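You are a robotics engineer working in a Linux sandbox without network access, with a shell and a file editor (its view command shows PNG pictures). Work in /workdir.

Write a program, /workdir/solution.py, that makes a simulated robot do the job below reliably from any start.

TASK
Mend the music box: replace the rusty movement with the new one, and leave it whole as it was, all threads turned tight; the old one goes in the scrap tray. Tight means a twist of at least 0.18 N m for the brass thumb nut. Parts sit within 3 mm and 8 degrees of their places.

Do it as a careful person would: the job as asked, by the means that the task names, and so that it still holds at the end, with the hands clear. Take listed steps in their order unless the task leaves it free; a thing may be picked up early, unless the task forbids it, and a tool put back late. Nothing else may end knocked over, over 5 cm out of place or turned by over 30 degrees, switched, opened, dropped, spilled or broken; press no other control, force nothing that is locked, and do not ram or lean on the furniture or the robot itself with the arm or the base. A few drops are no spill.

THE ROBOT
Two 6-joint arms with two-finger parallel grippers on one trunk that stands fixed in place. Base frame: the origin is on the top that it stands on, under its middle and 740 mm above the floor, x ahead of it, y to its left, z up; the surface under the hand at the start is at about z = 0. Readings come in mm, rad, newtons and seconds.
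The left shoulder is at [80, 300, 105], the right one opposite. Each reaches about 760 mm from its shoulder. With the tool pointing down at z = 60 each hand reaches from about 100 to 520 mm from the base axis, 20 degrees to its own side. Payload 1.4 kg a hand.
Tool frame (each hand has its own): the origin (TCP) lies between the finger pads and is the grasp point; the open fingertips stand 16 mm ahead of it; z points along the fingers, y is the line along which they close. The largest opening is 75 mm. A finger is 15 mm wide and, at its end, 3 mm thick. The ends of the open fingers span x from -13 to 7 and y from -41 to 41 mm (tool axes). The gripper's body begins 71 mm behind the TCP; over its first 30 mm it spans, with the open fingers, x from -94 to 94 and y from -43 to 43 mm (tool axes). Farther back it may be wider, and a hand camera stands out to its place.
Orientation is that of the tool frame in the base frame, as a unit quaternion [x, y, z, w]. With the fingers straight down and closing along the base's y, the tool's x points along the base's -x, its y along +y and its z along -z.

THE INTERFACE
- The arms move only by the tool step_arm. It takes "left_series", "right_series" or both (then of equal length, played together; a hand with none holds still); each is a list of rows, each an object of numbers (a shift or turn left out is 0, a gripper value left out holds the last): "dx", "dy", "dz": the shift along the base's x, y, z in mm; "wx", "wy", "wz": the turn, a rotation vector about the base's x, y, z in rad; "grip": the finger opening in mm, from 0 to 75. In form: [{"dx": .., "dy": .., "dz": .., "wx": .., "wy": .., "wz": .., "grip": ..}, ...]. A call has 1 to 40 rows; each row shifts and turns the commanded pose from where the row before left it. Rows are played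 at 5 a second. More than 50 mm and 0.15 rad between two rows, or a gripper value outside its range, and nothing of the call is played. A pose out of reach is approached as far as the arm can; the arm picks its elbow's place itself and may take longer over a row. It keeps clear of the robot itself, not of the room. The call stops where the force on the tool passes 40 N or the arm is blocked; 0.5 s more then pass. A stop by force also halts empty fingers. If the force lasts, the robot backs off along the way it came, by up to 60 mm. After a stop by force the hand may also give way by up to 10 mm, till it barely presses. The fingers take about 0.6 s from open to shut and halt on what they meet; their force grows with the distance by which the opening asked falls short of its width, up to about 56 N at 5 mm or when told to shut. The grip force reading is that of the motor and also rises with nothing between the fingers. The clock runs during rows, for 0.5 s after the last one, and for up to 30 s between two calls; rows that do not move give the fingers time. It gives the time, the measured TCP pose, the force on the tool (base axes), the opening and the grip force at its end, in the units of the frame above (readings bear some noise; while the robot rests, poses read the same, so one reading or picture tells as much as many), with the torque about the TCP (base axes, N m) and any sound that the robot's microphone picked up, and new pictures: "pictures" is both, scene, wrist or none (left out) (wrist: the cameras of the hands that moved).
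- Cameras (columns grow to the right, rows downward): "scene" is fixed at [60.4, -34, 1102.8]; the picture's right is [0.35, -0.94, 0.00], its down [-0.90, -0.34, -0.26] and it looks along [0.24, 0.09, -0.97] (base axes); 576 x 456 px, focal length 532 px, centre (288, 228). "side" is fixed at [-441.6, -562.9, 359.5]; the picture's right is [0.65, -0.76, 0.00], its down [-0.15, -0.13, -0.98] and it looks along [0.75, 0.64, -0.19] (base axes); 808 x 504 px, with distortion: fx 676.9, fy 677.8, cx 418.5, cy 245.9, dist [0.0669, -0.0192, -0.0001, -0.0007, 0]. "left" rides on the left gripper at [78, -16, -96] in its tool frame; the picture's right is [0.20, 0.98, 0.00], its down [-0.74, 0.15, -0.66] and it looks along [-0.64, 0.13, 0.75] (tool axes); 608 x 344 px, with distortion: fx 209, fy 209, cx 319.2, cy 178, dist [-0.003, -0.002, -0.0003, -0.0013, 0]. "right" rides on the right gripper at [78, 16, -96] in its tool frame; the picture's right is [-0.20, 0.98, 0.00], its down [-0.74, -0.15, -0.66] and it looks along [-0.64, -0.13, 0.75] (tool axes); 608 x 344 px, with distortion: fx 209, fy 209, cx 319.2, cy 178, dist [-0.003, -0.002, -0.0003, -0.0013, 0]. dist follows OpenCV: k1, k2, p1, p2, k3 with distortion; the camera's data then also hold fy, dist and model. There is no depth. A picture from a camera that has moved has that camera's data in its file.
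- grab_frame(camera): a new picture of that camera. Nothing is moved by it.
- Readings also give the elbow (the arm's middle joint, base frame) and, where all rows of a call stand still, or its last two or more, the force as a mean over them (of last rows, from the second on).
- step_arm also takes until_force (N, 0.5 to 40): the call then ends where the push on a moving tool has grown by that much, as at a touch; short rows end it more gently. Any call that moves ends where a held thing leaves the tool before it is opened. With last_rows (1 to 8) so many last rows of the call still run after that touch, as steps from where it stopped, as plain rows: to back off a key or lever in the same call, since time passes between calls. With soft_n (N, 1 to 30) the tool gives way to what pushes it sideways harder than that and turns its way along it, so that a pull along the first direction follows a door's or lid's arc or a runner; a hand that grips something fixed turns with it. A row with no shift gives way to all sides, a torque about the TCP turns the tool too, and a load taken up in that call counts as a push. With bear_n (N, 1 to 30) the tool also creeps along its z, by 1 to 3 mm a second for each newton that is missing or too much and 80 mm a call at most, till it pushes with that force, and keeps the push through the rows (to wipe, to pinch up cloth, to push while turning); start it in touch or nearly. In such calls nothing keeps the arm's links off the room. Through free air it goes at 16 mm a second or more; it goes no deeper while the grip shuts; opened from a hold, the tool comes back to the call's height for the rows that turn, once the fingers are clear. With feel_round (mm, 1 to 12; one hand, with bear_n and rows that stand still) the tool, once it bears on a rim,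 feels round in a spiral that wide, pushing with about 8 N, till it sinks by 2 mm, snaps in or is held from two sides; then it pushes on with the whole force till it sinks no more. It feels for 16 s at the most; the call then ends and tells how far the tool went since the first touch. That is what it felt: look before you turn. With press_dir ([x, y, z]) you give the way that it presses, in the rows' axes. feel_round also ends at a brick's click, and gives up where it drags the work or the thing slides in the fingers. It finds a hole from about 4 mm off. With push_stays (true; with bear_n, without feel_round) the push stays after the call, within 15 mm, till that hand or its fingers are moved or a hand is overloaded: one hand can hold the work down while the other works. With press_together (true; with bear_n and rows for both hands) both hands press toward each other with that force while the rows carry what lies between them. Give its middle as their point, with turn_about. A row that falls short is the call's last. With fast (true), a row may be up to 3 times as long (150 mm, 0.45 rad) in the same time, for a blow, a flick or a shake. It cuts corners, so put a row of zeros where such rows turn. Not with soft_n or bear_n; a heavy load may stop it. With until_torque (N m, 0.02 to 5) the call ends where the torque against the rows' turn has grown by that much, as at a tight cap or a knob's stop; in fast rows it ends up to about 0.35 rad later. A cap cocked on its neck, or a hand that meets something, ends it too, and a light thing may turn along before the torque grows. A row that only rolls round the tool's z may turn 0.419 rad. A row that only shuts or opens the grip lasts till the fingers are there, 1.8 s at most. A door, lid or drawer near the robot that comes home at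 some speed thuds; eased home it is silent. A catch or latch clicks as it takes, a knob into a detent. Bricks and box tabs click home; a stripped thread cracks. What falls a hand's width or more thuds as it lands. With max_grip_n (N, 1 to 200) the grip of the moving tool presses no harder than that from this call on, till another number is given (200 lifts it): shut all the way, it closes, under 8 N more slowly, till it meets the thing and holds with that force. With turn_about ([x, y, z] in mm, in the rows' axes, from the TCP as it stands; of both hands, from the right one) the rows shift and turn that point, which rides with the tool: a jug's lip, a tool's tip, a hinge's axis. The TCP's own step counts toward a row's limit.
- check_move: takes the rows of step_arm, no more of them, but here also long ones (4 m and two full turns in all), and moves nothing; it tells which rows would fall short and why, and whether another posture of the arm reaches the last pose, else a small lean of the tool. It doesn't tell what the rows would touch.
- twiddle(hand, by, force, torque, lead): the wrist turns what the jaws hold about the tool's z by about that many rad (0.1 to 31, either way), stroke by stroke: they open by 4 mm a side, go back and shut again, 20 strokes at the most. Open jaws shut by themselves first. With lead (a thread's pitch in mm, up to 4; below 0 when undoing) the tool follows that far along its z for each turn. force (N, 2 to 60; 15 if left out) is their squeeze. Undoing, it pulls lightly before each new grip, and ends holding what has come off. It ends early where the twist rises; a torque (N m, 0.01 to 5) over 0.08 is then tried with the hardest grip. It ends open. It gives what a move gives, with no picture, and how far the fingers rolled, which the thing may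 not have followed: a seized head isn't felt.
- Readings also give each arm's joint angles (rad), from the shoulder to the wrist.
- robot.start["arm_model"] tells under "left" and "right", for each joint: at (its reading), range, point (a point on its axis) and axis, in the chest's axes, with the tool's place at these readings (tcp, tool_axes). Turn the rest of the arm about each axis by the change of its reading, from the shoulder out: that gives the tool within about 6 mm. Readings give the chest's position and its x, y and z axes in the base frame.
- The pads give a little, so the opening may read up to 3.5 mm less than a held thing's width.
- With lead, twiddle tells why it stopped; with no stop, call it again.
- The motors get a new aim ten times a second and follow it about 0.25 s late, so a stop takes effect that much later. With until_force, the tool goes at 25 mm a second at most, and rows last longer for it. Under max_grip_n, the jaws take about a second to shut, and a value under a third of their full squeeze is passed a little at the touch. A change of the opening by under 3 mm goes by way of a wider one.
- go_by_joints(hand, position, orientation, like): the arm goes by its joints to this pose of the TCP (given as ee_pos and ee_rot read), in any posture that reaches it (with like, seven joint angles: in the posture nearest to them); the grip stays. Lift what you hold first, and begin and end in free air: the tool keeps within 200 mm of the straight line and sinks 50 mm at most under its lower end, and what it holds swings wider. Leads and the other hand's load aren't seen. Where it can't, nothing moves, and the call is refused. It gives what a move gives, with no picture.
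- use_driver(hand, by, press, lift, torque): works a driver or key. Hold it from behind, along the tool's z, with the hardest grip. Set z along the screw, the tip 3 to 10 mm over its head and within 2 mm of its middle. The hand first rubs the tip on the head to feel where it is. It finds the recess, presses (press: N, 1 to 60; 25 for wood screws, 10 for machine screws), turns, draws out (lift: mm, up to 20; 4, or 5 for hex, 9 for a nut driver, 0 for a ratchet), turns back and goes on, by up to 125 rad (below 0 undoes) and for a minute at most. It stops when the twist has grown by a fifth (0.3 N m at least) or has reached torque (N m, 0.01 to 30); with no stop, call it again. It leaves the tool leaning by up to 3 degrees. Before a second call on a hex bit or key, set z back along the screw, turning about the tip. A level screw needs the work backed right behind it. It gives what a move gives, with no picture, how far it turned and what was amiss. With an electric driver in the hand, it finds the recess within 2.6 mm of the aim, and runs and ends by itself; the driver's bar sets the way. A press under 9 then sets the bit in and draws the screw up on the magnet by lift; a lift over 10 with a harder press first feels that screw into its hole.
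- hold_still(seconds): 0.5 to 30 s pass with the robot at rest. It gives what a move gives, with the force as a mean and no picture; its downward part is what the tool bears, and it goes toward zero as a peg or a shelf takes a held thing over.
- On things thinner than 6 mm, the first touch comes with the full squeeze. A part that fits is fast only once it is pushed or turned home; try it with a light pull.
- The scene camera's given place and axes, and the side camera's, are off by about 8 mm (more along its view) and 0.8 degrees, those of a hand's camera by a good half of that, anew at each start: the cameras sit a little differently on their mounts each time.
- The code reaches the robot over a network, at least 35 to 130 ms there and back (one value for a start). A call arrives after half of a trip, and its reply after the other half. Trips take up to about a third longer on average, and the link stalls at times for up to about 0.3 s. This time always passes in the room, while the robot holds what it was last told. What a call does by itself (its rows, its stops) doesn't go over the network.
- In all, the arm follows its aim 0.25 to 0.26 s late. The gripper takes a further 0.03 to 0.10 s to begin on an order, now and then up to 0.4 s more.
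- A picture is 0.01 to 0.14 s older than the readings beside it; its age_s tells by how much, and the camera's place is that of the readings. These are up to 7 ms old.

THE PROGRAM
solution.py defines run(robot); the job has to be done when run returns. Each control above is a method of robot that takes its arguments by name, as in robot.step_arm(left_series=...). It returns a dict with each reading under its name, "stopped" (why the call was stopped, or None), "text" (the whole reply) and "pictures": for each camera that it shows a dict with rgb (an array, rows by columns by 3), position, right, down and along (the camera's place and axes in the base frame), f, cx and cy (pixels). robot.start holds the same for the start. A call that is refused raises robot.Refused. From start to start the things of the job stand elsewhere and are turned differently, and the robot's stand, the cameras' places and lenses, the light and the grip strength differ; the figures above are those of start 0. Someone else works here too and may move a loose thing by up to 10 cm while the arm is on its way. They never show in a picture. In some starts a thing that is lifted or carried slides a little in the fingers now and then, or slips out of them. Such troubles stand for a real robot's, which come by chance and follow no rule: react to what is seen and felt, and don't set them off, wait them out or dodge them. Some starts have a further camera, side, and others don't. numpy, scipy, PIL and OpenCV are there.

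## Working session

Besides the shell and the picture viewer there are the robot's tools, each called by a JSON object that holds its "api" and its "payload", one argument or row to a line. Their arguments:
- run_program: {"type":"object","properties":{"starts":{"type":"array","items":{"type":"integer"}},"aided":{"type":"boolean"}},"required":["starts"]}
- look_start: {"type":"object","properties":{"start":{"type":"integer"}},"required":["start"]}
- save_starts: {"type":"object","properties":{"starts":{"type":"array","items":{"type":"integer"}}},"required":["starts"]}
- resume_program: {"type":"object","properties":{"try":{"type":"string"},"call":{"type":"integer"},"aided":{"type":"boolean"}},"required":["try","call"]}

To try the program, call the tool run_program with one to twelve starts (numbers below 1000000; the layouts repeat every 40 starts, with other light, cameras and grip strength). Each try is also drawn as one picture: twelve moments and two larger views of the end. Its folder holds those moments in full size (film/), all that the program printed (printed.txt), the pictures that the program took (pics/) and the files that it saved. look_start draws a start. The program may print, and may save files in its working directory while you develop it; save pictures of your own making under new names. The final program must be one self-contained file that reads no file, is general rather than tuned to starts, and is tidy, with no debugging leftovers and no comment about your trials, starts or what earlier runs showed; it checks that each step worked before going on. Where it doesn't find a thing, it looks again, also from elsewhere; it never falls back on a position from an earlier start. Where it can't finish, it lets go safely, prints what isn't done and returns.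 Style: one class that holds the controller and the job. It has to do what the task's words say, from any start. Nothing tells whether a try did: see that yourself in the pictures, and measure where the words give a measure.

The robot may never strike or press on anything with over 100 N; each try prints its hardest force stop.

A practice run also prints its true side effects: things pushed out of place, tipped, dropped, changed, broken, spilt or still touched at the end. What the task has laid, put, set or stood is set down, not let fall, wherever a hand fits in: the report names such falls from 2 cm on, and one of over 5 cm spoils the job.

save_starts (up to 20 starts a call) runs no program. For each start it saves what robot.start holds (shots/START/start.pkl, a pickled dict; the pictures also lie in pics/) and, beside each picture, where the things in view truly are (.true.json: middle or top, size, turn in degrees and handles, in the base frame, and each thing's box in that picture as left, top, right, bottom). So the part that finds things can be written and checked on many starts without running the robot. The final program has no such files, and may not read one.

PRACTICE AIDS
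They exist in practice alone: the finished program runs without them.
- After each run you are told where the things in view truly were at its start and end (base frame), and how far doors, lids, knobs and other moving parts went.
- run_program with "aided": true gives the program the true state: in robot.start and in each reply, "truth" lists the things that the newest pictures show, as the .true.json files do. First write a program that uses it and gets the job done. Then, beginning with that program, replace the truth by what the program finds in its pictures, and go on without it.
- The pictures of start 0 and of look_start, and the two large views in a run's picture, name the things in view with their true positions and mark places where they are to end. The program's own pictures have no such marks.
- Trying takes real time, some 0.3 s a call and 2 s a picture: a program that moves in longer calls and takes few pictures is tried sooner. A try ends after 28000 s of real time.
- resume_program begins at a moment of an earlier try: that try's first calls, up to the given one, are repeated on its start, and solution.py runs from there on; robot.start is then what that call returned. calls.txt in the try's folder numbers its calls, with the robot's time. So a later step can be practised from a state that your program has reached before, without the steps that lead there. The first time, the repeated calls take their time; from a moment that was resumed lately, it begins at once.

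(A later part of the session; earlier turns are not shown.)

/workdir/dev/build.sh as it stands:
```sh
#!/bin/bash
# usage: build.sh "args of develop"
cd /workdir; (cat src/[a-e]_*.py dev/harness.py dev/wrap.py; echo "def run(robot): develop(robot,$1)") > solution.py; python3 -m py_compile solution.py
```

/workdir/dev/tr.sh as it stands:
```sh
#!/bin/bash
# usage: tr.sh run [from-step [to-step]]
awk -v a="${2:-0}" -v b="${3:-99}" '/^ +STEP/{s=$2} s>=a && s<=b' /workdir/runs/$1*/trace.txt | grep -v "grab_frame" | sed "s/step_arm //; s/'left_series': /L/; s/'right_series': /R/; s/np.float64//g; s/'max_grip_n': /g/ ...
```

```bash
cd /workdir; W=250 dev/tr.sh 016 7 | grep -v "g200}\|choose\|check_move" | sed 's/ g [0-9.]* [0-9.]* *$//' | head -230
```

```text
    STEP 7 fit the new movement call 194 t 428.3 real 0 cpu 0
197 {L32} t 436.1 [132.9, 139.2, 113.5] F [1.2, -2.5, 1.3] T [0.04, 0.03, 0.02]
    look board 0.49 case 0.39 | tool [-111.9  -39.   113.1]
    spot left new movement True [118. 140.  -0.] 162
199 {L14} t 440.3 [131.6, 138.2, 39.9] F [-1.1, 0.7, 2.0] T [0.01, 0.04, 0.0]
    look board 0.44 case 0.33 new 0.37 | tool [-113.1  -39.6   40.1]
    truth new [([116.0, 144.0, 37.0], 163.0, 0, 0.0)] est [116.1 139.4   0. ] 163 board [241.9 175.5]
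    settled [ 1.23 -1.83  0.67]
201 {L2, g35} t 442.7 [131.6, 138.8, 40.0] F [-0.1, 0.3, -0.3] T [-0.06, -0.02, 0.0]
202 {L5} t 444.3 [132.6, 139.5, 61.4] F [-0.7, 0.2, -1.5] T [-0.05, -0.02, 0.0]
    look board 0.51 case 0.40 new 0.40 | tool [-112.3  -38.3   61.7] held [-125.6  -35.    21.7] in hand [-10.6  -8.6  40.1] tilt 1.9
    truth new [([116.0, 145.0, 58.0], 164.0, 0, 21.0)] est [116.  141.5  21.7] 163 board [241.9 175.4]
204 {L27} t 450.7 [243.6, 181.6, 108.0] F [-2.6, 2.0, -1.7] T [0.0, 0.03, -0.04]
    look board 0.57 case 0.33 new 0.43 | tool [  0.9  -0.5 108.5] held [  2.5 -13.3  68.3] in hand [-10.8  -8.8  39.9] tilt 1.2
    truth new [([240.0, 168.0, 106.0], -89.0, 1, 68.0)] est [244.2 162.5  68.3] -89 board [241.9 175.5]
206 {L4} t 452.4 [242.0, 181.6, 99.7] F [-0.4, 1.1, 0.7] T [0.0, 0.05, -0.01]
    look board 0.56 case 0.29 new 0.47 | tool [ -0.5  -0.1 100. ] held [  0.7 -12.5  59.7] in hand [-10.9  -8.9  39.7] tilt 0.8
    truth new [([239.0, 168.0, 97.0], -89.0, 2, 59.0)] est [242.5 163.3  59.8] -89 board [241.9 175.5]
208 {L7} t 454.8 [241.5, 180.6, 96.5] F [0.2, -0.7, 1.6] T [0.02, -0.01, 0.0]
    settled [ 0.6  -1.13  0.2 ]
    look board 0.56 case 0.39 new 0.47 | tool [-1.1 -1.  96.6] held [ -0.  -13.2  56.4] in hand [-11.   -9.   39.5] tilt 0.8
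    truth new [([238.0, 167.0, 94.0], -90.0, 2, 56.0)] est [241.9 162.7  56.5] -90 board [242.  175.6]
210 {L7} t 457.1 [242.6, 180.2, 98.2] F [1.1, -0.9, 0.5] T [0.07, 0.0, 0.03]
211 {L7} t 459.1 [242.4, 180.3, 98.3] F [-1.0, -1.1, 0.8] T [0.02, 0.01, 0.0]
    settled [0.56 0.56 0.28]
212 {L8} t 461.3 [242.5, 181.1, 86.7] F [-0.1, -0.8, 1.1] T [0.03, 0.01, 0.01]
213 {L4} t 462.7 [240.9, 181.9, 75.1] F [0.4, -0.5, -0.2] T [0.06, -0.02, 0.03]
    look board 0.54 case 0.42 new 0.46 | tool [-1.7 -0.1 75. ] held [ -0.9 -12.2  34.8] in hand [-11.1  -9.2  39.4] tilt 0.5
    truth new [([238.0, 168.0, 72.0], -90.0, 3, 34.0)] est [241.  163.6  34.8] -90 board [242.  175.6]
215 {L7} t 465.1 [243.1, 180.4, 74.3] F [0.2, 0.1, 0.9] T [0.02, 0.02, 0.02]
216 {L7} t 467.1 [242.7, 181.7, 73.2] F [0.4, 0.0, 0.2] T [0.06, 0.03, 0.03]
    settled [ 0.59 -0.2   0.26]
    look board 0.51 case 0.42 new 0.47 | tool [ 0.1 -0.6 73.1] held [  0.9 -12.6  32.8] in hand [-11.2  -9.3  39.5] tilt 0.3
    truth new [([240.0, 168.0, 70.0], -90.0, 3, 32.0)] est [242.8 163.2  32.9] -90 board [242.  175.6]
    settled [ 0.42 -0.21  0.13]
218 {L7} t 469.5 [242.1, 180.6, 62.5] F [-0.6, -0.3, 1.8] T [-0.08, -0.01, 0.0]
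219 {L3} t 470.6 [242.9, 180.4, 61.9] F [1.2, -2.2, 4.1] T [-0.1, 0.04, 0.03]
221 {L9} t 474.2 [242.2, 180.6, 121.7] F [-0.6, 0.5, -1.9] T [-0.03, -0.01, 0.02]
    look board 0.61 case 0.39 new 0.59 | tool [ -0.2  -1.8 121.9]
    STEP 8 fit the cover call 222 t 474.2 real 66 cpu 5
223 {L40} t 483.2 [227.3, 544.0, 180.9] F [-0.9, -2.6, -0.6] T [-0.02, 0.01, -0.03]
224 {L10} t 485.8 [226.7, 541.9, 48.4] F [0.0, 0.7, 1.4] T [-0.07, 0.03, 0.0]
    look cover 0.79 | tool [-12.4 368.5  51.7]
    truth cover [([230.0, 553.0, 4.0], 158.0, 0, 0.0)] est [234.1 549.7   0. ] -112 board [242.  175.6]
226 {L7} t 488.0 [228.5, 545.5, 18.1] F [-0.6, 0.3, 1.6] T [-0.07, 0.0, -0.05]
    look cover 0.87 | tool [-10.4 372.3  21.6]
    truth cover [([230.0, 553.0, 4.0], 158.0, 0, 0.0)] est [234.3 549.7   0. ] -112 board [242.  175.6]
228 {L7} t 490.1 [229.2, 547.5, 18.9] F [0.2, -0.1, 0.7] T [-0.02, 0.02, 0.04]
    settled [0.44 1.93 0.41]
229 {L2, g25} t 491.9 [229.6, 547.1, 19.0] F [-0.1, 0.0, -0.7] T [-0.03, -0.02, 0.0]
230 {L5} t 493.4 [229.0, 545.7, 38.0] F [-0.1, -0.1, -1.5] T [0.07, -0.05, 0.02]
    look cover 0.87 | tool [ -9.8 372.4  41.5] held [-10.8 372.7  21.3] in hand [-0.9  0.2 20.2] tilt 0.5
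    truth cover [([229.0, 552.0, 23.0], 158.0, 0, 18.0)] est [233.5 548.5  19.3] -112 board [242.  175.6]
232 {L40} t 502.3 [279.1, 275.9, 167.7] F [2.6, 0.4, 0.6] T [-0.02, -0.01, -0.01]
233 {L21} t 507.0 [246.3, 176.8, 130.7] F [1.3, -1.3, 1.2] T [-0.01, 0.05, 0.02]
    look board 0.53 cover 0.73 | tool [  2.7  -4.  131.1] held [  2.6  -4.9 111.1] in hand [-0.9  0.1 19.9] tilt 0.8
    truth cover [([242.0, 176.0, 115.0], -89.0, 1, 110.0)] est [244.5 171.2 111.2] 0 board [242.  175.6]
235 {L4} t 508.6 [244.4, 181.7, 121.3] F [1.2, -0.9, 0.4] T [0.0, 0.05, 0.03]
    look board 0.52 cover 0.73 | tool [  0.7   1.2 121.7] held [  0.8   0.3 101.9] in hand [-1.   0.1 19.8] tilt 0.4
    truth cover [([240.0, 180.0, 106.0], -89.0, 0, 102.0)] est [242.7 176.4 101.9] 0 board [242.  175.6]
237 {L7} t 510.8 [245.7, 181.3, 115.3] F [0.0, 0.2, 1.5] T [0.01, 0.04, 0.02]
238 {L7} t 512.7 [244.3, 181.7, 118.8] F [0.2, -0.3, 0.8] T [0.04, 0.0, 0.01]
239 {L7} t 514.7 [244.4, 179.7, 120.3] F [-0.2, -0.4, 1.5] T [0.06, 0.0, 0.0]
240 {L7} t 516.7 [243.2, 181.5, 118.2] F [0.7, -1.1, 1.0] T [0.06, -0.02, 0.03]
    settled [ 0.93 -0.77  0.37]
    look board 0.51 cover 0.78 | tool [ -0.4   0.9 118.9] held [-0.4  0.1 99.1] in hand [-1.   0.1 19.8] tilt 0.2
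    truth cover [([239.0, 180.0, 103.0], -90.0, 0, 98.0)] est [241.5 176.2  99.1] 0 board [242.  175.6]
242 {L7} t 518.9 [244.0, 181.3, 119.6] F [0.4, -0.7, 0.4] T [0.05, 0.03, 0.02]
    settled [0.36 1.   0.22]
243 {L8} t 521.1 [243.4, 180.9, 107.4] F [0.0, 0.5, 1.0] T [0.04, 0.04, -0.02]
244 {L4} t 522.5 [243.4, 181.8, 96.7] F [-0.9, -0.4, 0.6] T [0.04, -0.02, 0.03]
    look board 0.49 case 0.15 cover 0.66 | tool [-0.   1.2 97.6] held [ 0.   0.3 77.7] in hand [-1.1  0.2 19.9] tilt 0.3
    truth cover [([239.0, 180.0, 81.0], -90.0, 0, 77.0)] est [241.9 176.2  77.7] 0 board [242.  175.5]
246 {L7} t 524.7 [243.8, 181.2, 95.3] F [-0.6, -1.1, 1.6] T [0.03, -0.03, 0.01]
    settled [ 0.24 -0.26  0.17]
    look board 0.52 case 0.17 cover 0.73 | tool [ 0.1  0.6 96.1] held [ 0.2 -0.4 76.2] in hand [-1.1  0.2 19.9] tilt 0.3
    truth cover [([240.0, 180.0, 80.0], -90.0, 0, 76.0)] est [242.1 175.4  76.1] 0 board [241.9 175.5]
    settled [ 0.13 -0.37  0.18]
248 {L7} t 526.9 [243.3, 181.7, 84.1] F [0.1, -1.4, 0.6] T [-0.04, 0.02, 0.01]
249 {L5} t 528.5 [242.9, 181.7, 73.0] F [-1.3, 0.1, 5.0] T [-0.04, 0.15, 0.03]
251 {L4} t 531.1 [242.4, 181.7, 92.8] F [-0.7, 0.1, -1.3] T [-0.03, -0.04, 0.0]
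    look board 0.55 case 0.25 new 0.20 cover 0.73 | tool [-0.7  1.3 93.1]
    STEP 9 fit the right nut call 252 t 531.1 real 131 cpu 6
253 {L26} t 537.6 [151.0, 499.8, 56.9] F [-0.3, 0.5, 1.2] T [-0.03, 0.05, 0.0]
    look board 0.25 case 0.38 Rnut 0.48 | tool [-87.9 322.6  59.3]
    truth Rnut [([255.0, 352.0, 7.0], 91.0, 0, 0.0), ([153.0, 503.0, 7.0], 92.0, 0, 0.0)] est [157.4 500.3   0. ] 0 board [241.8 175.5]
255 {L8} t 540.0 [152.0, 499.9, 19.1] F [-0.1, -1.8, 1.5] T [0.0, 0.03, 0.01]
    look board 0.26 Rnut 0.44 | tool [-86.9 323.3  21.2]
    truth Rnut [([255.0, 352.0, 7.0], 91.0, 0, 0.0), ([153.0, 503.0, 7.0], 92.0, 0, 0.0)] est [157.6 500.4   0. ] 0 board [241.9 175.5]
    settled [ 1.28 -0.21  0.43]
257 {L2, g30} t 541.8 [151.8, 499.4, 19.4] F [-0.6, -0.1, -0.1] T [-0.01, 0.0, -0.04]
258 {L5} t 543.4 [152.0, 499.3, 41.8] F [0.0, 0.3, -2.2] T [0.01, 0.02, -0.02]
    look board 0.27 Rnut 0.45 | tool [-86.8 323.4  44.2] held [-85.3 323.7  24.8] in hand [-1.4  0.1 19.4] tilt 0.1
    truth Rnut [([255.0, 352.0, 7.0], 91.0, 0, 0.0), ([154.0, 502.0, 29.0], 93.0, 0, 22.0)] est [158.6 499.7  22.9] 0 board [241.9 175.4]
260 {L28} t 549.8 [241.8, 113.9, 104.4] F [-2.2, 1.2, -0.5] T [-0.03, -0.03, 0.01]
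    look board 0.44 case 0.22 new 0.27 cover 0.70 Rnut 0.50 | tool [  1.3 -67.8 104.7] held [  2.9 -67.5  85. ] in hand [-1.7  0.3 19.6] tilt 0.9
    truth Rnut [([255.0, 352.0, 7.0], 91.0, 0, 0.0), ([242.0, 113.0, 93.0], 93.0, 1, 86.0)] est [244.4 108.3  85.4] 1 board [241.7 175.3]
262 {L3} t 551.4 [239.2, 112.9, 98.5] F [1.7, -0.2, 1.4] T [0.0, 0.07, -0.01]
    look board 0.45 case 0.28 new 0.28 cover 0.70 Rnut 0.47 | tool [ -2.1 -68.8  98.4] held [ -0.2 -68.5  78.7] in hand [-1.8  0.3 19.7] tilt 0.8
    truth Rnut [([255.0, 352.0, 7.0], 91.0, 0, 0.0), ([239.0, 112.0, 87.0], 93.0, 0, 80.0)] est [241.3 107.3  79.1] 0 board [241.7 175.3]
264 {L7} t 553.8 [240.1, 114.6, 97.4] F [-0.4, -1.0, 1.6] T [0.03, 0.01, 0.07]
    settled [0.14 1.06 0.22]
    look board 0.46 case 0.41 new 0.24 cover 0.72 Rnut 0.46 | tool [ -1.5 -67.6  97.6] held [  0.5 -67.3  77.8] in hand [-1.9  0.3 19.8] tilt 0.6
    truth Rnut [([255.0, 352.0, 7.0], 91.0, 0, 0.0), ([239.0, 113.0, 86.0], 92.0, 0, 79.0)] est [242.1 108.5  78.2] 0 board [241.8 175.3]
266 {L7} t 556.3 [240.4, 115.3, 95.6] F [-1.1, -0.7, 1.0] T [0.06, 0.01, 0.02]
    settled [ 0.23 -0.53  0.29]
267 {L7} t 558.3 [240.1, 114.4, 85.1] F [1.3, -0.8, 0.8] T [0.03, 0.12, -0.05]
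268 {L2} t 559.2 [240.2, 114.2, 84.9] F [3.2, -1.8, 3.5] T [0.09, 0.12, -0.03]
270 {L4} t 561.8 [239.8, 114.9, 109.4] F [-0.2, 0.5, -1.9] T [-0.01, -0.05, -0.01]
    look board 0.42 case 0.27 new 0.36 cover 0.70 Rnut 0.53 | tool [ -1.5 -67.2 109.7]
    STEP 10 tighten the right nut call 271 t 561.8 real 163 cpu 8
    swing ('left', (-2.6092316733007594), (0.9907683266992384))
    swing ('left', (-2.6092316733007594), (0.9907683266992384))
272 {L12} t 565.4 [240.2, 114.9, 110.6] F [2.6, -2.7, 2.2] T [0.01, 0.07, -0.02]
    look board 0.52 case 0.45 cover 0.77 Rnut 0.55 | tool [  0.1 -66.4 112. ]
274 {L6} t 567.5 [239.5, 114.7, 85.0] F [0.0, -0.5, 1.4] T [0.03, 0.0, 0.0]
    look board 0.50 case 0.36 cover 0.75 Rnut 0.49 | tool [ -0.3 -66.3  86.5]
    truth Rnut [([255.0, 352.0, 7.0], 91.0, 0, 0.0), ([240.0, 113.0, 74.0], 93.0, 0, 67.0)] est [241.7 108.8  67.2] 0 board [241.7 175.2]
    settled [0.78 0.18 0.34]
276 {L2, g30} t 569.4 [239.2, 114.2, 85.9] F [-0.9, 0.4, 0.1] T [-0.02, 0.0, 0.02]
277 {L12, fast, 'until_torque': 0.15} t 573.2 [242.2, 111.0, 86.3] F [1.4, -1.3, 1.0] T [-0.19, -0.07, 0.1]
279 {L13, fast} t 577.7 [240.7, 115.4, 87.0] F [0.9, -0.3, 0.4] T [-0.06, 0.01, -0.01]
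280 {L2, g30} t 579.1 [240.2, 114.5, 86.8] F [-3.4, 2.6, 0.6] T [-0.02, 0.01, -0.05]
281 {L12, fast, 'until_torque': 0.15} t 583.6 [241.7, 110.1, 87.2] F [2.2, -2.9, 3.2] T [-0.15, 0.04, 0.09]
283 {L13, fast} t 588.5 [243.3, 113.4, 84.8] F [2.6, -1.3, 0.1] T [0.04, -0.02, -0.02]
284 {L2, g30} t 589.9 [241.0, 113.3, 84.8] F [2.2, -1.1, 2.0] T [-0.08, -0.01, 0.0]
285 {L12, fast, 'until_torque': 0.15} t 593.3 [242.5, 109.7, 85.4] F [0.6, -1.1, 1.6] T [-0.09, 0.03, 0.08]
287 {L13, fast} t 598.1 [240.4, 114.0, 83.5] F [0.8, -1.8, 0.8] T [-0.04, 0.01, -0.02]
288 {L2, g30} t 599.7 [239.9, 112.9, 83.5] F [-0.6, 0.5, 0.6] T [0.01, 0.0, -0.04]
289 {L12, fast, 'until_torque': 0.15} t 603.1 [243.0, 110.5, 84.0] F [1.7, -0.8, 1.6] T [-0.18, -0.1, 0.07]
291 {L13, fast} t 607.5 [241.6, 113.0, 82.9] F [2.9, -3.1, 1.0] T [0.0, 0.01, -0.08]
292 {L2, g30} t 609.0 [240.5, 113.3, 82.3] F [-0.1, -0.6, 0.2] T [0.07, -0.05, 0.01]
293 {L12, fast, 'until_torque': 0.15} t 612.2 [244.1, 110.7, 83.2] F [1.4, -2.6, 0.1] T [-0.22, -0.01, 0.05]
295 {L13, fast} t 616.5 [241.1, 113.7, 82.4] F [0.3, -0.8, -0.5] T [-0.02, 0.0, -0.05]
296 {L2, g30} t 618.1 [240.7, 113.3, 82.5] F [-1.5, 1.9, -0.1] T [-0.03, 0.01, -0.01]
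297 {L12, fast, 'until_torque': 0.15} t 622.3 [243.2, 110.0, 83.2] F [3.1, -1.4, 0.2] T [-0.23, 0.0, 0.08]
299 {L13, fast} t 626.7 [240.9, 115.1, 82.5] F [0.9, -1.9, 0.4] T [-0.01, -0.01, -0.06]
300 {L2, g30} t 628.1 [241.0, 114.5, 82.5] F [-0.7, 1.5, 0.1] T [-0.02, 0.03, 0.02]
301 {L12, fast, 'until_torque': 0.15} t 632.3 [242.0, 110.0, 83.2] F [1.4, -2.9, 2.0] T [-0.05, 0.1, 0.09]
303 {L13, fast} t 636.6 [241.0, 114.3, 81.3] F [1.7, -1.2, 0.5] T [-0.04, 0.02, -0.04]
304 {L2, g30} t 638.0 [240.2, 113.4, 81.3] F [-2.3, 1.5, 0.3] T [-0.01, -0.02, 0.05]
305 {L12, fast, 'until_torque': 0.15} t 642.6 [243.2, 110.2, 82.1] F [0.9, -1.0, 0.9] T [-0.31, -0.05, 0.1]
307 {L13, fast} t 647.0 [241.6, 113.5, 81.8] F [2.2, -1.7, 0.3] T [-0.04, 0.04, -0.01]
308 {L2, g30} t 648.5 [240.3, 113.1, 82.1] F [-0.7, 0.8, 0.3] T [-0.03, 0.01, 0.0]
309 {L12, fast, 'until_torque': 0.15} t 652.3 [242.9, 110.1, 82.8] F [1.8, -3.4, 1.7] T [0.02, 0.14, 0.1]
311 {L13, fast} t 656.7 [241.3, 113.0, 81.1] F [1.3, -1.7, 0.9] T [0.03, -0.03, -0.01]
312 {L2, g30} t 658.1 [240.3, 113.1, 80.9] F [-2.1, 1.2, -0.1] T [-0.02, -0.06, 0.02]
313 {L12, fast, 'until_torque': 0.15} t 661.1 [243.5, 110.2, 81.6] F [1.5, -2.5, 2.1] T [-0.04, 0.02, 0.09]
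315 {L13, fast} t 665.4 [240.8, 113.9, 81.4] F [2.9, -1.7, 0.3] T [-0.01, -0.01, -0.02]
316 {L2, g30} t 667.0 [240.4, 113.4, 81.4] F [0.1, 0.6, 0.6] T [-0.03, -0.04, 0.02]
317 {L12, fast, 'until_torque': 0.15} t 670.0 [243.6, 112.8, 82.2] F [-2.1, 2.2, -1.5] T [-0.07, 0.07, -0.12] g 24.6 27.3 stopped in row 9 (left hand): the torque grew by the amount asked
319 {L9, fast} t 673.9 [240.1, 113.2, 77.9] F [1.8, -1.2, 1.5] T [-0.03, 0.02, -0.07]
320 {L7} t 675.9 [240.2, 114.4, 78.4] F [-0.1, -0.9, 1.7] T [0.06, -0.01, -0.01]
321 {L7} t 677.9 [240.9, 113.6, 80.6] F [0.7, 0.0, 1.5] T [0.06, -0.01, 0.01]
    settled [1.42 0.13 0.23]
323 {L3, 'fast': False} t 680.2 [239.7, 113.8, 80.6] F [-2.2, 1.0, -0.5] T [0.08, 0.09, 0.15]
324 {L3, 'fast': False} t 681.4 [240.1, 114.2, 80.8] F [-2.8, 0.7, 0.2] T [0.08, 0.03, 0.24]
325 {L3, 'fast': False} t 682.6 [239.7, 113.8, 80.9] F [-3.3, 0.5, 0.7] T [0.16, -0.06, 0.32]
326 {L3, 'fast': False} t 683.9 [240.2, 113.9, 81.0] F [-1.8, -1.0, -0.2] T [0.13, -0.01, 0.39]
328 {L4} t 686.4 [240.0, 114.6, 102.9] F [-0.5, -0.3, -0.8] T [-0.01, -0.05, 0.03]
    look board 0.47 case 0.32 cover 0.53 Rnut 0.50 | tool [  0.2 -67.1 104.1]
    STEP 11 fit the left nut call 329 t 686.4 real 281 cpu 10
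332 {L21} t 692.1 [251.1, 348.7, 53.9] F [0.1, -1.1, 0.8] T [0.03, 0.03, 0.04]
    look board 0.46 case 0.54 Lnut 0.45 | tool [ 14.  171.   56.5]
    truth Lnut [([255.0, 352.0, 7.0], 91.0, 0, 0.0), ([239.0, 113.0, 69.0], 59.0, 0, 62.0)] est [258.4 347.2  -0. ] -1 board [241.7 175.3]
334 {L8} t 694.7 [251.9, 348.8, 18.6] F [-0.5, 0.0, 1.2] T [0.0, 0.01, -0.01]
    look board 0.38 case 0.49 Lnut 0.34 | tool [ 15.3 171.8  21.1]
    truth Lnut [([255.0, 352.0, 7.0], 91.0, 0, 0.0), ([239.0, 113.0, 69.0], 59.0, 0, 62.0)] est [258.4 347.4  -0. ] -1 board [241.7 175.4]
    settled [0.33 0.36 0.3 ]
336 {L2, g30} t 696.5 [252.1, 348.9, 19.3] F [-0.6, -0.4, 0.7] T [0.01, -0.01, -0.06]
337 {L5} t 698.1 [251.3, 348.1, 37.8] F [0.0, 0.8, -1.7] T [0.01, 0.0, 0.01]
    look board 0.42 case 0.64 Lnut 0.45 | tool [ 14.5 171.1  40.6] held [ 14.4 171.3  19.9] in hand [-0.   0.  20.7] tilt 0.3
    truth Lnut [([254.0, 351.0, 26.0], 91.0, 0, 18.0), ([239.0, 113.0, 69.0], 59.0, 0, 62.0)] est [257.1 346.9  18.7] -1 board [241.7 175.5]
339 {L11} t 701.2 [236.4, 244.9, 105.8] F [2.3, 1.4, -0.9] T [0.02, -0.07, -0.07]
    look board 0.55 case 0.18 new 0.20 cover 0.63 Lnut 0.54 | tool [ -1.6  66.3 107.7] held [-1.6 66.4 87. ] in hand [-0.1  0.1 20.8] tilt 0.4
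    truth Lnut [([238.0, 247.0, 94.0], 92.0, 0, 86.0), ([239.0, 113.0, 69.0], 59.0, 0, 62.0)] est [240.7 242.6  86.5] -0 board [241.7 175.5]
341 {L3} t 702.7 [238.7, 244.7, 96.2] F [0.2, 0.4, 0.2] T [0.04, 0.05, -0.03]
    look board 0.53 case 0.17 new 0.18 cover 0.71 Lnut 0.54 | tool [ 0.5 66.  98.3] held [ 0.4 66.2 77.5] in hand [-0.2  0.1 20.8] tilt 0.3
    truth Lnut [([240.0, 247.0, 84.0], 92.0, 0, 77.0), ([239.0, 113.0, 69.0], 59.0, 0, 62.0)] est [242.7 242.2  77. ] -0 board [241.7 175.5]
343 {L7} t 705.1 [239.3, 245.6, 95.8] F [-0.3, -0.5, -0.1] T [0.0, 0.03, 0.01]
344 {L7} t 707.1 [238.0, 245.7, 94.7] F [-0.4, -0.2, 0.4] T [-0.01, 0.0, 0.07]
    settled [ 0.51 -0.54  0.15]
    look board 0.56 case 0.19 new 0.18 cover 0.73 Lnut 0.53 | tool [-0.3 66.7 96.8] held [-0.4 67.  75.9] in hand [-0.3  0.1 20.9] tilt 0.4
    truth Lnut [([240.0, 247.0, 83.0], 91.0, 0, 75.0), ([239.0, 113.0, 69.0], 59.0, 0, 62.0)] est [241.8 243.   75.4] -1 board [241.7 175.5]
346 {L7} t 709.6 [239.1, 245.2, 95.9] F [0.0, 0.2, 0.6] T [0.02, 0.04, 0.0]
347 {L7} t 711.5 [239.6, 245.7, 95.6] F [-0.2, -0.5, 1.0] T [0.03, 0.01, 0.0]
348 {L7} t 713.5 [238.3, 246.2, 95.0] F [0.3, -1.0, 1.1] T [0.04, 0.05, 0.02]
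349 {L7} t 715.5 [238.5, 245.5, 95.6] F [-0.3, -1.0, 0.5] T [0.02, -0.02, 0.01]
    settled [0.14 0.18 0.5 ]
350 {L7} t 717.5 [238.4, 245.0, 85.9] F [1.8, 1.4, 2.4] T [-0.03, 0.21, -0.05]
351 {L3} t 718.7 [238.5, 245.0, 85.5] F [2.0, 1.4, 5.3] T [-0.02, 0.29, -0.1]
353 {L4} t 721.2 [236.5, 242.9, 107.1] F [-0.2, 0.0, -1.5] T [-0.01, -0.02, 0.0]
    look board 0.54 case 0.21 new 0.17 cover 0.75 Lnut 0.40 | tool [ -1.6  63.6 109.1]
    STEP 12 tighten the left nut call 354 t 721.2 real 317 cpu 13
    swing ('left', (-2.103885392726476), (1.496114607273522))
    swing ('left', (-2.103885392726476), (1.496114607273522))
355 {L6} t 723.7 [238.8, 245.2, 106.5] F [0.1, -0.3, 2.1] T [-0.01, 0.02, 0.04]
    look board 0.57 case 0.25 new 0.14 cover 0.65 Lnut 0.41 | tool [  0.5  65.5 108.4]
357 {L6} t 725.9 [238.7, 245.2, 85.1] F [0.0, 1.1, 2.1] T [-0.04, 0.02, -0.02]
    look board 0.56 case 0.21 new 0.20 cover 0.69 Lnut 0.48 | tool [ 0.6 65.9 87.4]
    truth Lnut [([240.0, 247.0, 74.0], 92.0, 0, 67.0), ([239.0, 113.0, 69.0], 59.0, 0, 62.0)] est [242.4 242.5  66.5] -0 board [241.7 175.4]
    settled [0.79 0.92 0.38]
359 {L2, g30} t 727.9 [238.4, 244.6, 85.3] F [-0.2, 0.8, -1.0] T [-0.07, 0.01, -0.05]
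360 {L12, fast, 'until_torque': 0.15} t 731.3 [243.6, 245.7, 86.1] F [0.2, 1.7, 0.1] T [-0.15, -0.14, 0.09]
362 {L13, fast} t 735.7 [237.7, 244.5, 84.3] F [-1.6, -0.9, -0.6] T [0.05, 0.03, 0.01]
363 {L2, g30} t 737.3 [238.3, 244.0, 84.5] F [1.7, 0.0, 0.9] T [0.0, 0.02, -0.03]
364 {L12, fast, 'until_torque': 0.15} t 740.7 [243.9, 246.4, 85.1] F [2.5, -0.5, 1.1] T [-0.14, -0.14, 0.09]
366 {L13, fast} t 745.0 [238.7, 245.5, 83.5] F [2.2, -0.8, 0.5] T [0.03, -0.08, -0.03]
367 {L2, g30} t 746.6 [238.8, 245.3, 83.5] F [0.1, 0.1, 0.2] T [-0.04, 0.03, 0.0]
368 {L12, fast, 'until_torque': 0.15} t 750.4 [243.2, 245.4, 84.3] F [1.2, -0.9, 0.9] T [-0.08, 0.0, 0.08]
370 {L13, fast} t 754.8 [238.4, 246.1, 83.2] F [1.8, 0.5, 0.7] T [0.05, -0.02, -0.06]
371 {L2, g30} t 756.2 [238.6, 245.7, 83.1] F [2.8, 1.0, 1.1] T [-0.03, 0.04, -0.01]
372 {L12, fast, 'until_torque': 0.15} t 759.6 [243.3, 245.7, 83.5] F [2.4, -1.8, 2.5] T [0.01, -0.05, 0.04]
374 {L13, fast} t 763.9 [238.8, 246.7, 82.4] F [0.4, 0.0, 0.8] T [0.05, -0.06, -0.05]
375 {L2, g30} t 765.3 [238.7, 246.5, 82.4] F [0.8, 0.0, -0.5] T [-0.01, 0.03, 0.01]
376 {L12, fast, 'until_torque': 0.15} t 768.7 [242.9, 244.9, 83.0] F [1.1, 1.0, 0.1] T [-0.11, -0.07, 0.09]
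378 {L13, fast} t 773.4 [238.2, 245.5, 82.3] F [1.3, -0.1, 0.9] T [0.07, 0.0, -0.06]
379 {L2, g30} t 775.0 [238.7, 245.0, 82.2] F [1.3, 0.6, -0.2] T [-0.01, -0.03, 0.01]
380 {L12, fast, 'until_torque': 0.15} t 778.8 [243.3, 245.3, 82.7] F [3.6, -0.8, 2.3] T [0.02, 0.11, 0.06]
382 {L13, fast} t 783.2 [237.2, 245.7, 81.2] F [0.7, -0.9, 0.9] T [0.03, -0.02, -0.05]
383 {L2, g30} t 784.7 [237.8, 245.4, 81.2] F [1.3, -0.1, -0.1] T [0.03, 0.04, -0.03]
384 {L12, fast, 'until_torque': 0.15} t 788.5 [243.4, 245.6, 81.9] F [2.4, -1.5, 1.5] T [-0.15, -0.16, 0.09]
386 {L13, fast} t 792.9 [239.5, 244.9, 81.0] F [0.8, 1.0, -0.3] T [-0.04, -0.02, -0.07]
387 {L2, g30} t 794.3 [239.0, 245.3, 80.2] F [2.7, 0.4, 1.7] T [-0.05, -0.06, 0.02]
388 {L12, fast, 'until_torque': 0.15} t 797.7 [243.4, 245.8, 81.2] F [2.7, -2.2, 0.0] T [0.06, -0.1, 0.09]
390 {L13, fast} t 802.1 [237.6, 246.1, 81.5] F [2.9, -0.5, 2.5] T [0.01, 0.0, -0.08]
391 {L2, g30} t 803.6 [238.0, 246.2, 81.5] F [0.2, 0.8, -0.8] T [-0.05, -0.07, 0.0]
392 {L12, fast, 'until_torque': 0.15} t 807.5 [242.9, 245.6, 82.0] F [1.6, -0.8, -0.1] T [-0.08, -0.03, 0.1]
394 {L13, fast} t 811.8 [238.4, 245.1, 79.4] F [0.6, 0.1, 0.3] T [0.01, -0.03, -0.05]
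395 {L2, g30} t 813.2 [238.6, 245.0, 79.4] F [0.5, -0.2, -0.4] T [-0.05, 0.01, 0.02]
```

View /workdir/runs/016_start38/film.png

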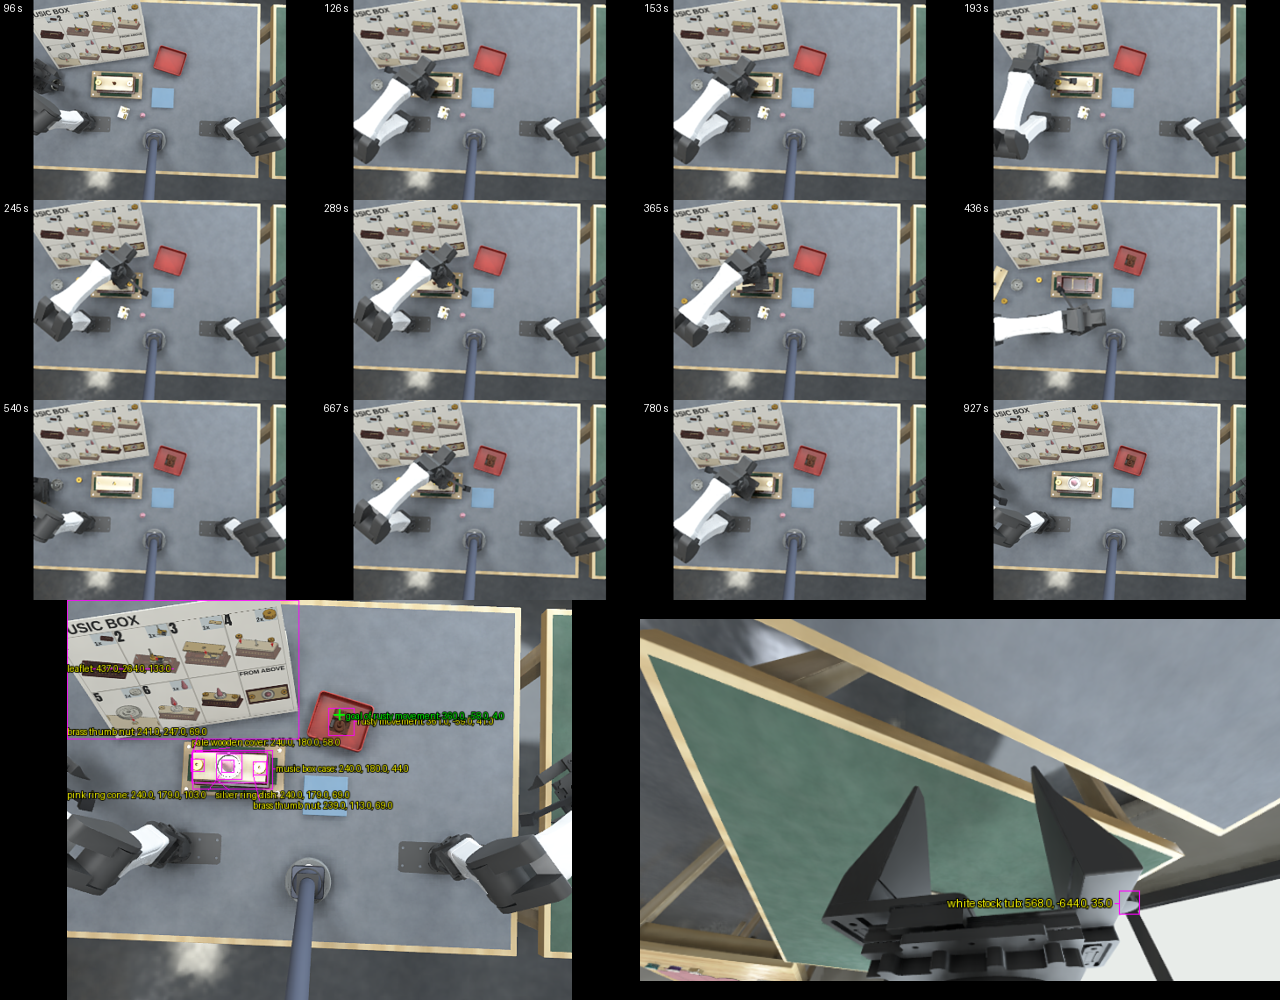

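```bash
cd /workdir; W=200 dev/tr.sh 016 12 | grep -v "g200}\|choose\|check_move" | sed 's/ g [0-9.]* [0-9.]* *$//' | tail -n +45 | grep -v truth; dev/build.sh ""; cat > dev/sum.sh <<'E'
#!/bin/bash
# one line a run, with every setback
for d in /workdir/runs/$1*; do echo "$(basename $d): $(grep -a 'DONE' $d/trace.txt | sed 's/^ *//') $(grep -a STEP $d/trace.txt | tail -1 | sed 's/^ *//')"; cut -c1-200 $d/printed.txt | sort | uniq -c | head -8; grep -a "^[A-Za-z]*Error" $d/trace.txt | cut -c1-200; done
E
chmod +x dev/sum.sh
```

```text
    settled [ 1.17 -0.25  0.17]
406 {L3, 'fast': False} t 835.0 [238.7, 245.9, 79.9] F [-0.8, 1.2, -0.1] T [-0.02, 0.16, 0.2]
407 {L3, 'fast': False} t 836.2 [238.8, 245.9, 80.0] F [-2.9, 0.0, -0.3] T [-0.04, 0.09, 0.3]
408 {L3, 'fast': False} t 837.4 [238.9, 246.1, 80.0] F [-1.4, 1.4, 0.8] T [0.02, 0.14, 0.29]
409 {L3, 'fast': False} t 838.6 [239.0, 246.3, 80.0] F [-1.4, 0.8, -0.6] T [0.09, 0.19, 0.37]
410 {L3, 'fast': False} t 839.8 [239.2, 246.5, 80.0] F [-1.7, -0.1, -0.9] T [0.09, 0.14, 0.41]
412 {L4} t 842.3 [237.7, 246.0, 100.0] F [0.5, 0.2, -0.8] T [-0.01, -0.03, -0.05]
    look board 0.57 case 0.61 new 0.16 cover 0.60 Lnut 0.43 | tool [ -0.3  66.4 102. ]
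    STEP 13 fit the dish call 413 t 842.3 real 474 cpu 14
414 {L16} t 847.1 [227.4, 444.3, 53.2] F [-0.8, 0.1, 2.1] T [-0.03, 0.02, -0.04]
    look board 0.11 | tool [-10.5 270.3  56.9]
    spot left dish True [231. 449.   0.] 0
416 {L8} t 849.6 [225.8, 445.1, 18.3] F [0.9, -0.3, 1.3] T [-0.04, 0.05, 0.0]
    look dish 0.26 | tool [-12.4 270.8  20.9]
    settled [ 1.35 -0.08  0.3 ]
418 {L2, g20} t 852.2 [226.3, 444.5, 17.9] F [0.4, 1.7, -0.1] T [-0.06, 0.01, -0.05]
419 {L5} t 853.9 [225.2, 443.0, 35.2] F [0.2, 0.7, -3.0] T [0.02, -0.02, -0.03]
    look board 0.09 dish 0.42 | tool [-13.  268.6  37.7] held [-13.6 268.8  19.2] in hand [-0.6  0.  18.5] tilt 1.3
421 {L40} t 862.8 [240.1, 300.3, 127.5] F [2.4, 0.8, 0.7] T [0.01, -0.01, 0.06]
422 {L25} t 868.4 [246.3, 174.1, 127.0] F [0.7, -1.2, 0.3] T [-0.02, 0.02, 0.02]
    look board 0.58 case 0.06 cover 0.83 Lnut 0.42 dish 0.39 | tool [  3.   -4.8 127.4] held [  3.   -5.1 108.8] in hand [-0.5  0.1 18.7] tilt 1.2
424 {L3} t 870.1 [244.1, 176.8, 119.6] F [1.5, -1.2, 0.8] T [-0.04, 0.03, 0.0]
    look board 0.56 case 0.12 cover 0.81 Lnut 0.43 dish 0.39 | tool [  0.6  -2.3 120. ] held [  0.5  -2.6 101.2] in hand [-0.5  0.1 18.8] tilt 0.8
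426 {L7} t 872.6 [243.7, 178.6, 115.1] F [-0.5, 0.2, 0.7] T [0.01, 0.0, 0.0]
427 {L7} t 874.6 [244.0, 178.1, 117.3] F [0.3, -0.1, 0.6] T [0.03, 0.01, -0.03]
428 {L7} t 876.6 [243.2, 177.3, 117.1] F [0.4, -0.4, 1.7] T [0.01, -0.02, 0.0]
    settled [ 0.56 -0.85  0.17]
    look board 0.57 case 0.09 cover 0.80 Lnut 0.42 dish 0.39 | tool [ -0.1  -1.8 117.5] held [-0.2 -2.  98.6] in hand [-0.6  0.2 18.9] tilt 0.5
    settled [ 0.55 -0.98  0.19]
430 {L7} t 879.1 [243.6, 177.9, 108.1] F [1.1, -0.1, 0.5] T [0.04, -0.01, 0.05]
431 {L9} t 881.5 [243.5, 177.8, 82.2] F [0.4, -1.1, 6.9] T [-0.01, 0.12, 0.0]
433 {L4} t 883.9 [243.6, 178.0, 102.5] F [0.7, 0.5, -2.0] T [-0.02, -0.03, 0.0]
    look board 0.60 case 0.13 new 0.30 cover 0.59 Lnut 0.43 Rnut 0.30 dish 0.35 | tool [  0.3  -1.3 103.2]
    STEP 14 fit the cone call 434 t 883.9 real 532 cpu 18
435 {L28} t 891.4 [112.2, 59.4, 98.6] F [1.1, 0.9, 1.1] T [0.05, 0.01, -0.03]
    look board 0.33 case 0.62 new 0.44 cover 0.49 Lnut 0.58 Rnut 0.45 dish 0.30 cone 0.41 | tool [-132.2 -122.5   98.5]
437 {L15} t 895.6 [111.4, 57.8, 19.1] F [-0.1, 0.0, 2.1] T [-0.01, 0.08, 0.02]
    look board 0.34 cover 0.51 Rnut 0.21 dish 0.27 cone 0.31 | tool [-133.2 -124.1   18.3]
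439 {L7} t 898.1 [114.9, 58.1, 18.6] F [-0.2, -0.7, 1.6] T [0.01, -0.03, 0.03]
440 {L7} t 900.1 [112.4, 57.8, 18.2] F [0.0, -0.6, 2.0] T [0.03, -0.03, 0.02]
    settled [ 0.48 -0.55  0.2 ]
441 {L2, g20} t 902.9 [111.8, 57.3, 18.3] F [0.4, 0.8, -0.3] T [-0.04, 0.01, -0.04]
442 {L5} t 904.4 [111.8, 58.5, 37.2] F [0.4, 0.8, -2.9] T [-0.07, -0.01, 0.01]
    look board 0.33 new 0.78 cover 0.40 Rnut 0.55 dish 0.20 cone 0.51 | tool [-132.9 -123.9   36.3] held [-132.8 -123.4   17.9] in hand [ 0.   0.3 18.5] tilt 0.2
444 {L14} t 908.5 [242.3, 180.7, 128.3] F [1.1, -2.4, 1.4] T [0.05, -0.01, 0.05]
    look board 0.56 case 0.39 cover 0.58 Lnut 0.43 Rnut 0.40 dish 0.28 cone 0.75 | tool [ -0.3  -1.5 128.8] held [ -0.1  -1.2 110.4] in hand [ 0.   0.3 18.4] tilt 0.9
446 {L4} t 910.5 [242.3, 179.6, 117.8] F [1.2, 0.5, 1.1] T [0.03, 0.02, -0.03]
    look board 0.60 case 0.42 cover 0.60 Lnut 0.38 Rnut 0.46 dish 0.30 cone 0.77 | tool [  0.1  -2.3 118.5] held [  0.3  -2.  100.1] in hand [-0.   0.3 18.4] tilt 0.7
448 {L7} t 913.2 [242.1, 180.2, 118.3] F [1.4, -1.2, 1.2] T [0.05, 0.0, 0.04]
    settled [0.23 0.93 0.47]
    look board 0.56 case 0.47 cover 0.59 Lnut 0.39 Rnut 0.49 dish 0.31 cone 0.77 | tool [ -0.3  -1.9 118.8] held [ -0.1  -1.4 100.5] in hand [-0.   0.3 18.4] tilt 0.4
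    settled [0.07 0.78 0.56]
450 {L8} t 916.0 [242.6, 179.9, 105.8] F [1.4, -1.3, 1.7] T [0.0, 0.0, 0.03]
451 {L6} t 917.8 [242.6, 179.7, 91.9] F [1.6, -0.5, 4.2] T [0.0, -0.02, -0.02]
453 {L9} t 921.4 [241.9, 179.8, 156.6] F [-2.2, 2.6, -2.5] T [-0.02, -0.01, -0.01]
    look board 0.62 case 0.44 cover 0.44 Lnut 0.39 Rnut 0.51 dish 0.28 cone 0.44 | tool [ -0.2  -2.2 157.4]
    STEP 15 clear the hands call 454 t 921.4 real 585 cpu 23
455 {L20} t 926.5 [179.1, 455.4, 150.5] F [0.9, 1.5, 0.4] T [0.01, 0.05, -0.01]
    DONE 926.5 real 590 cpu 23
```

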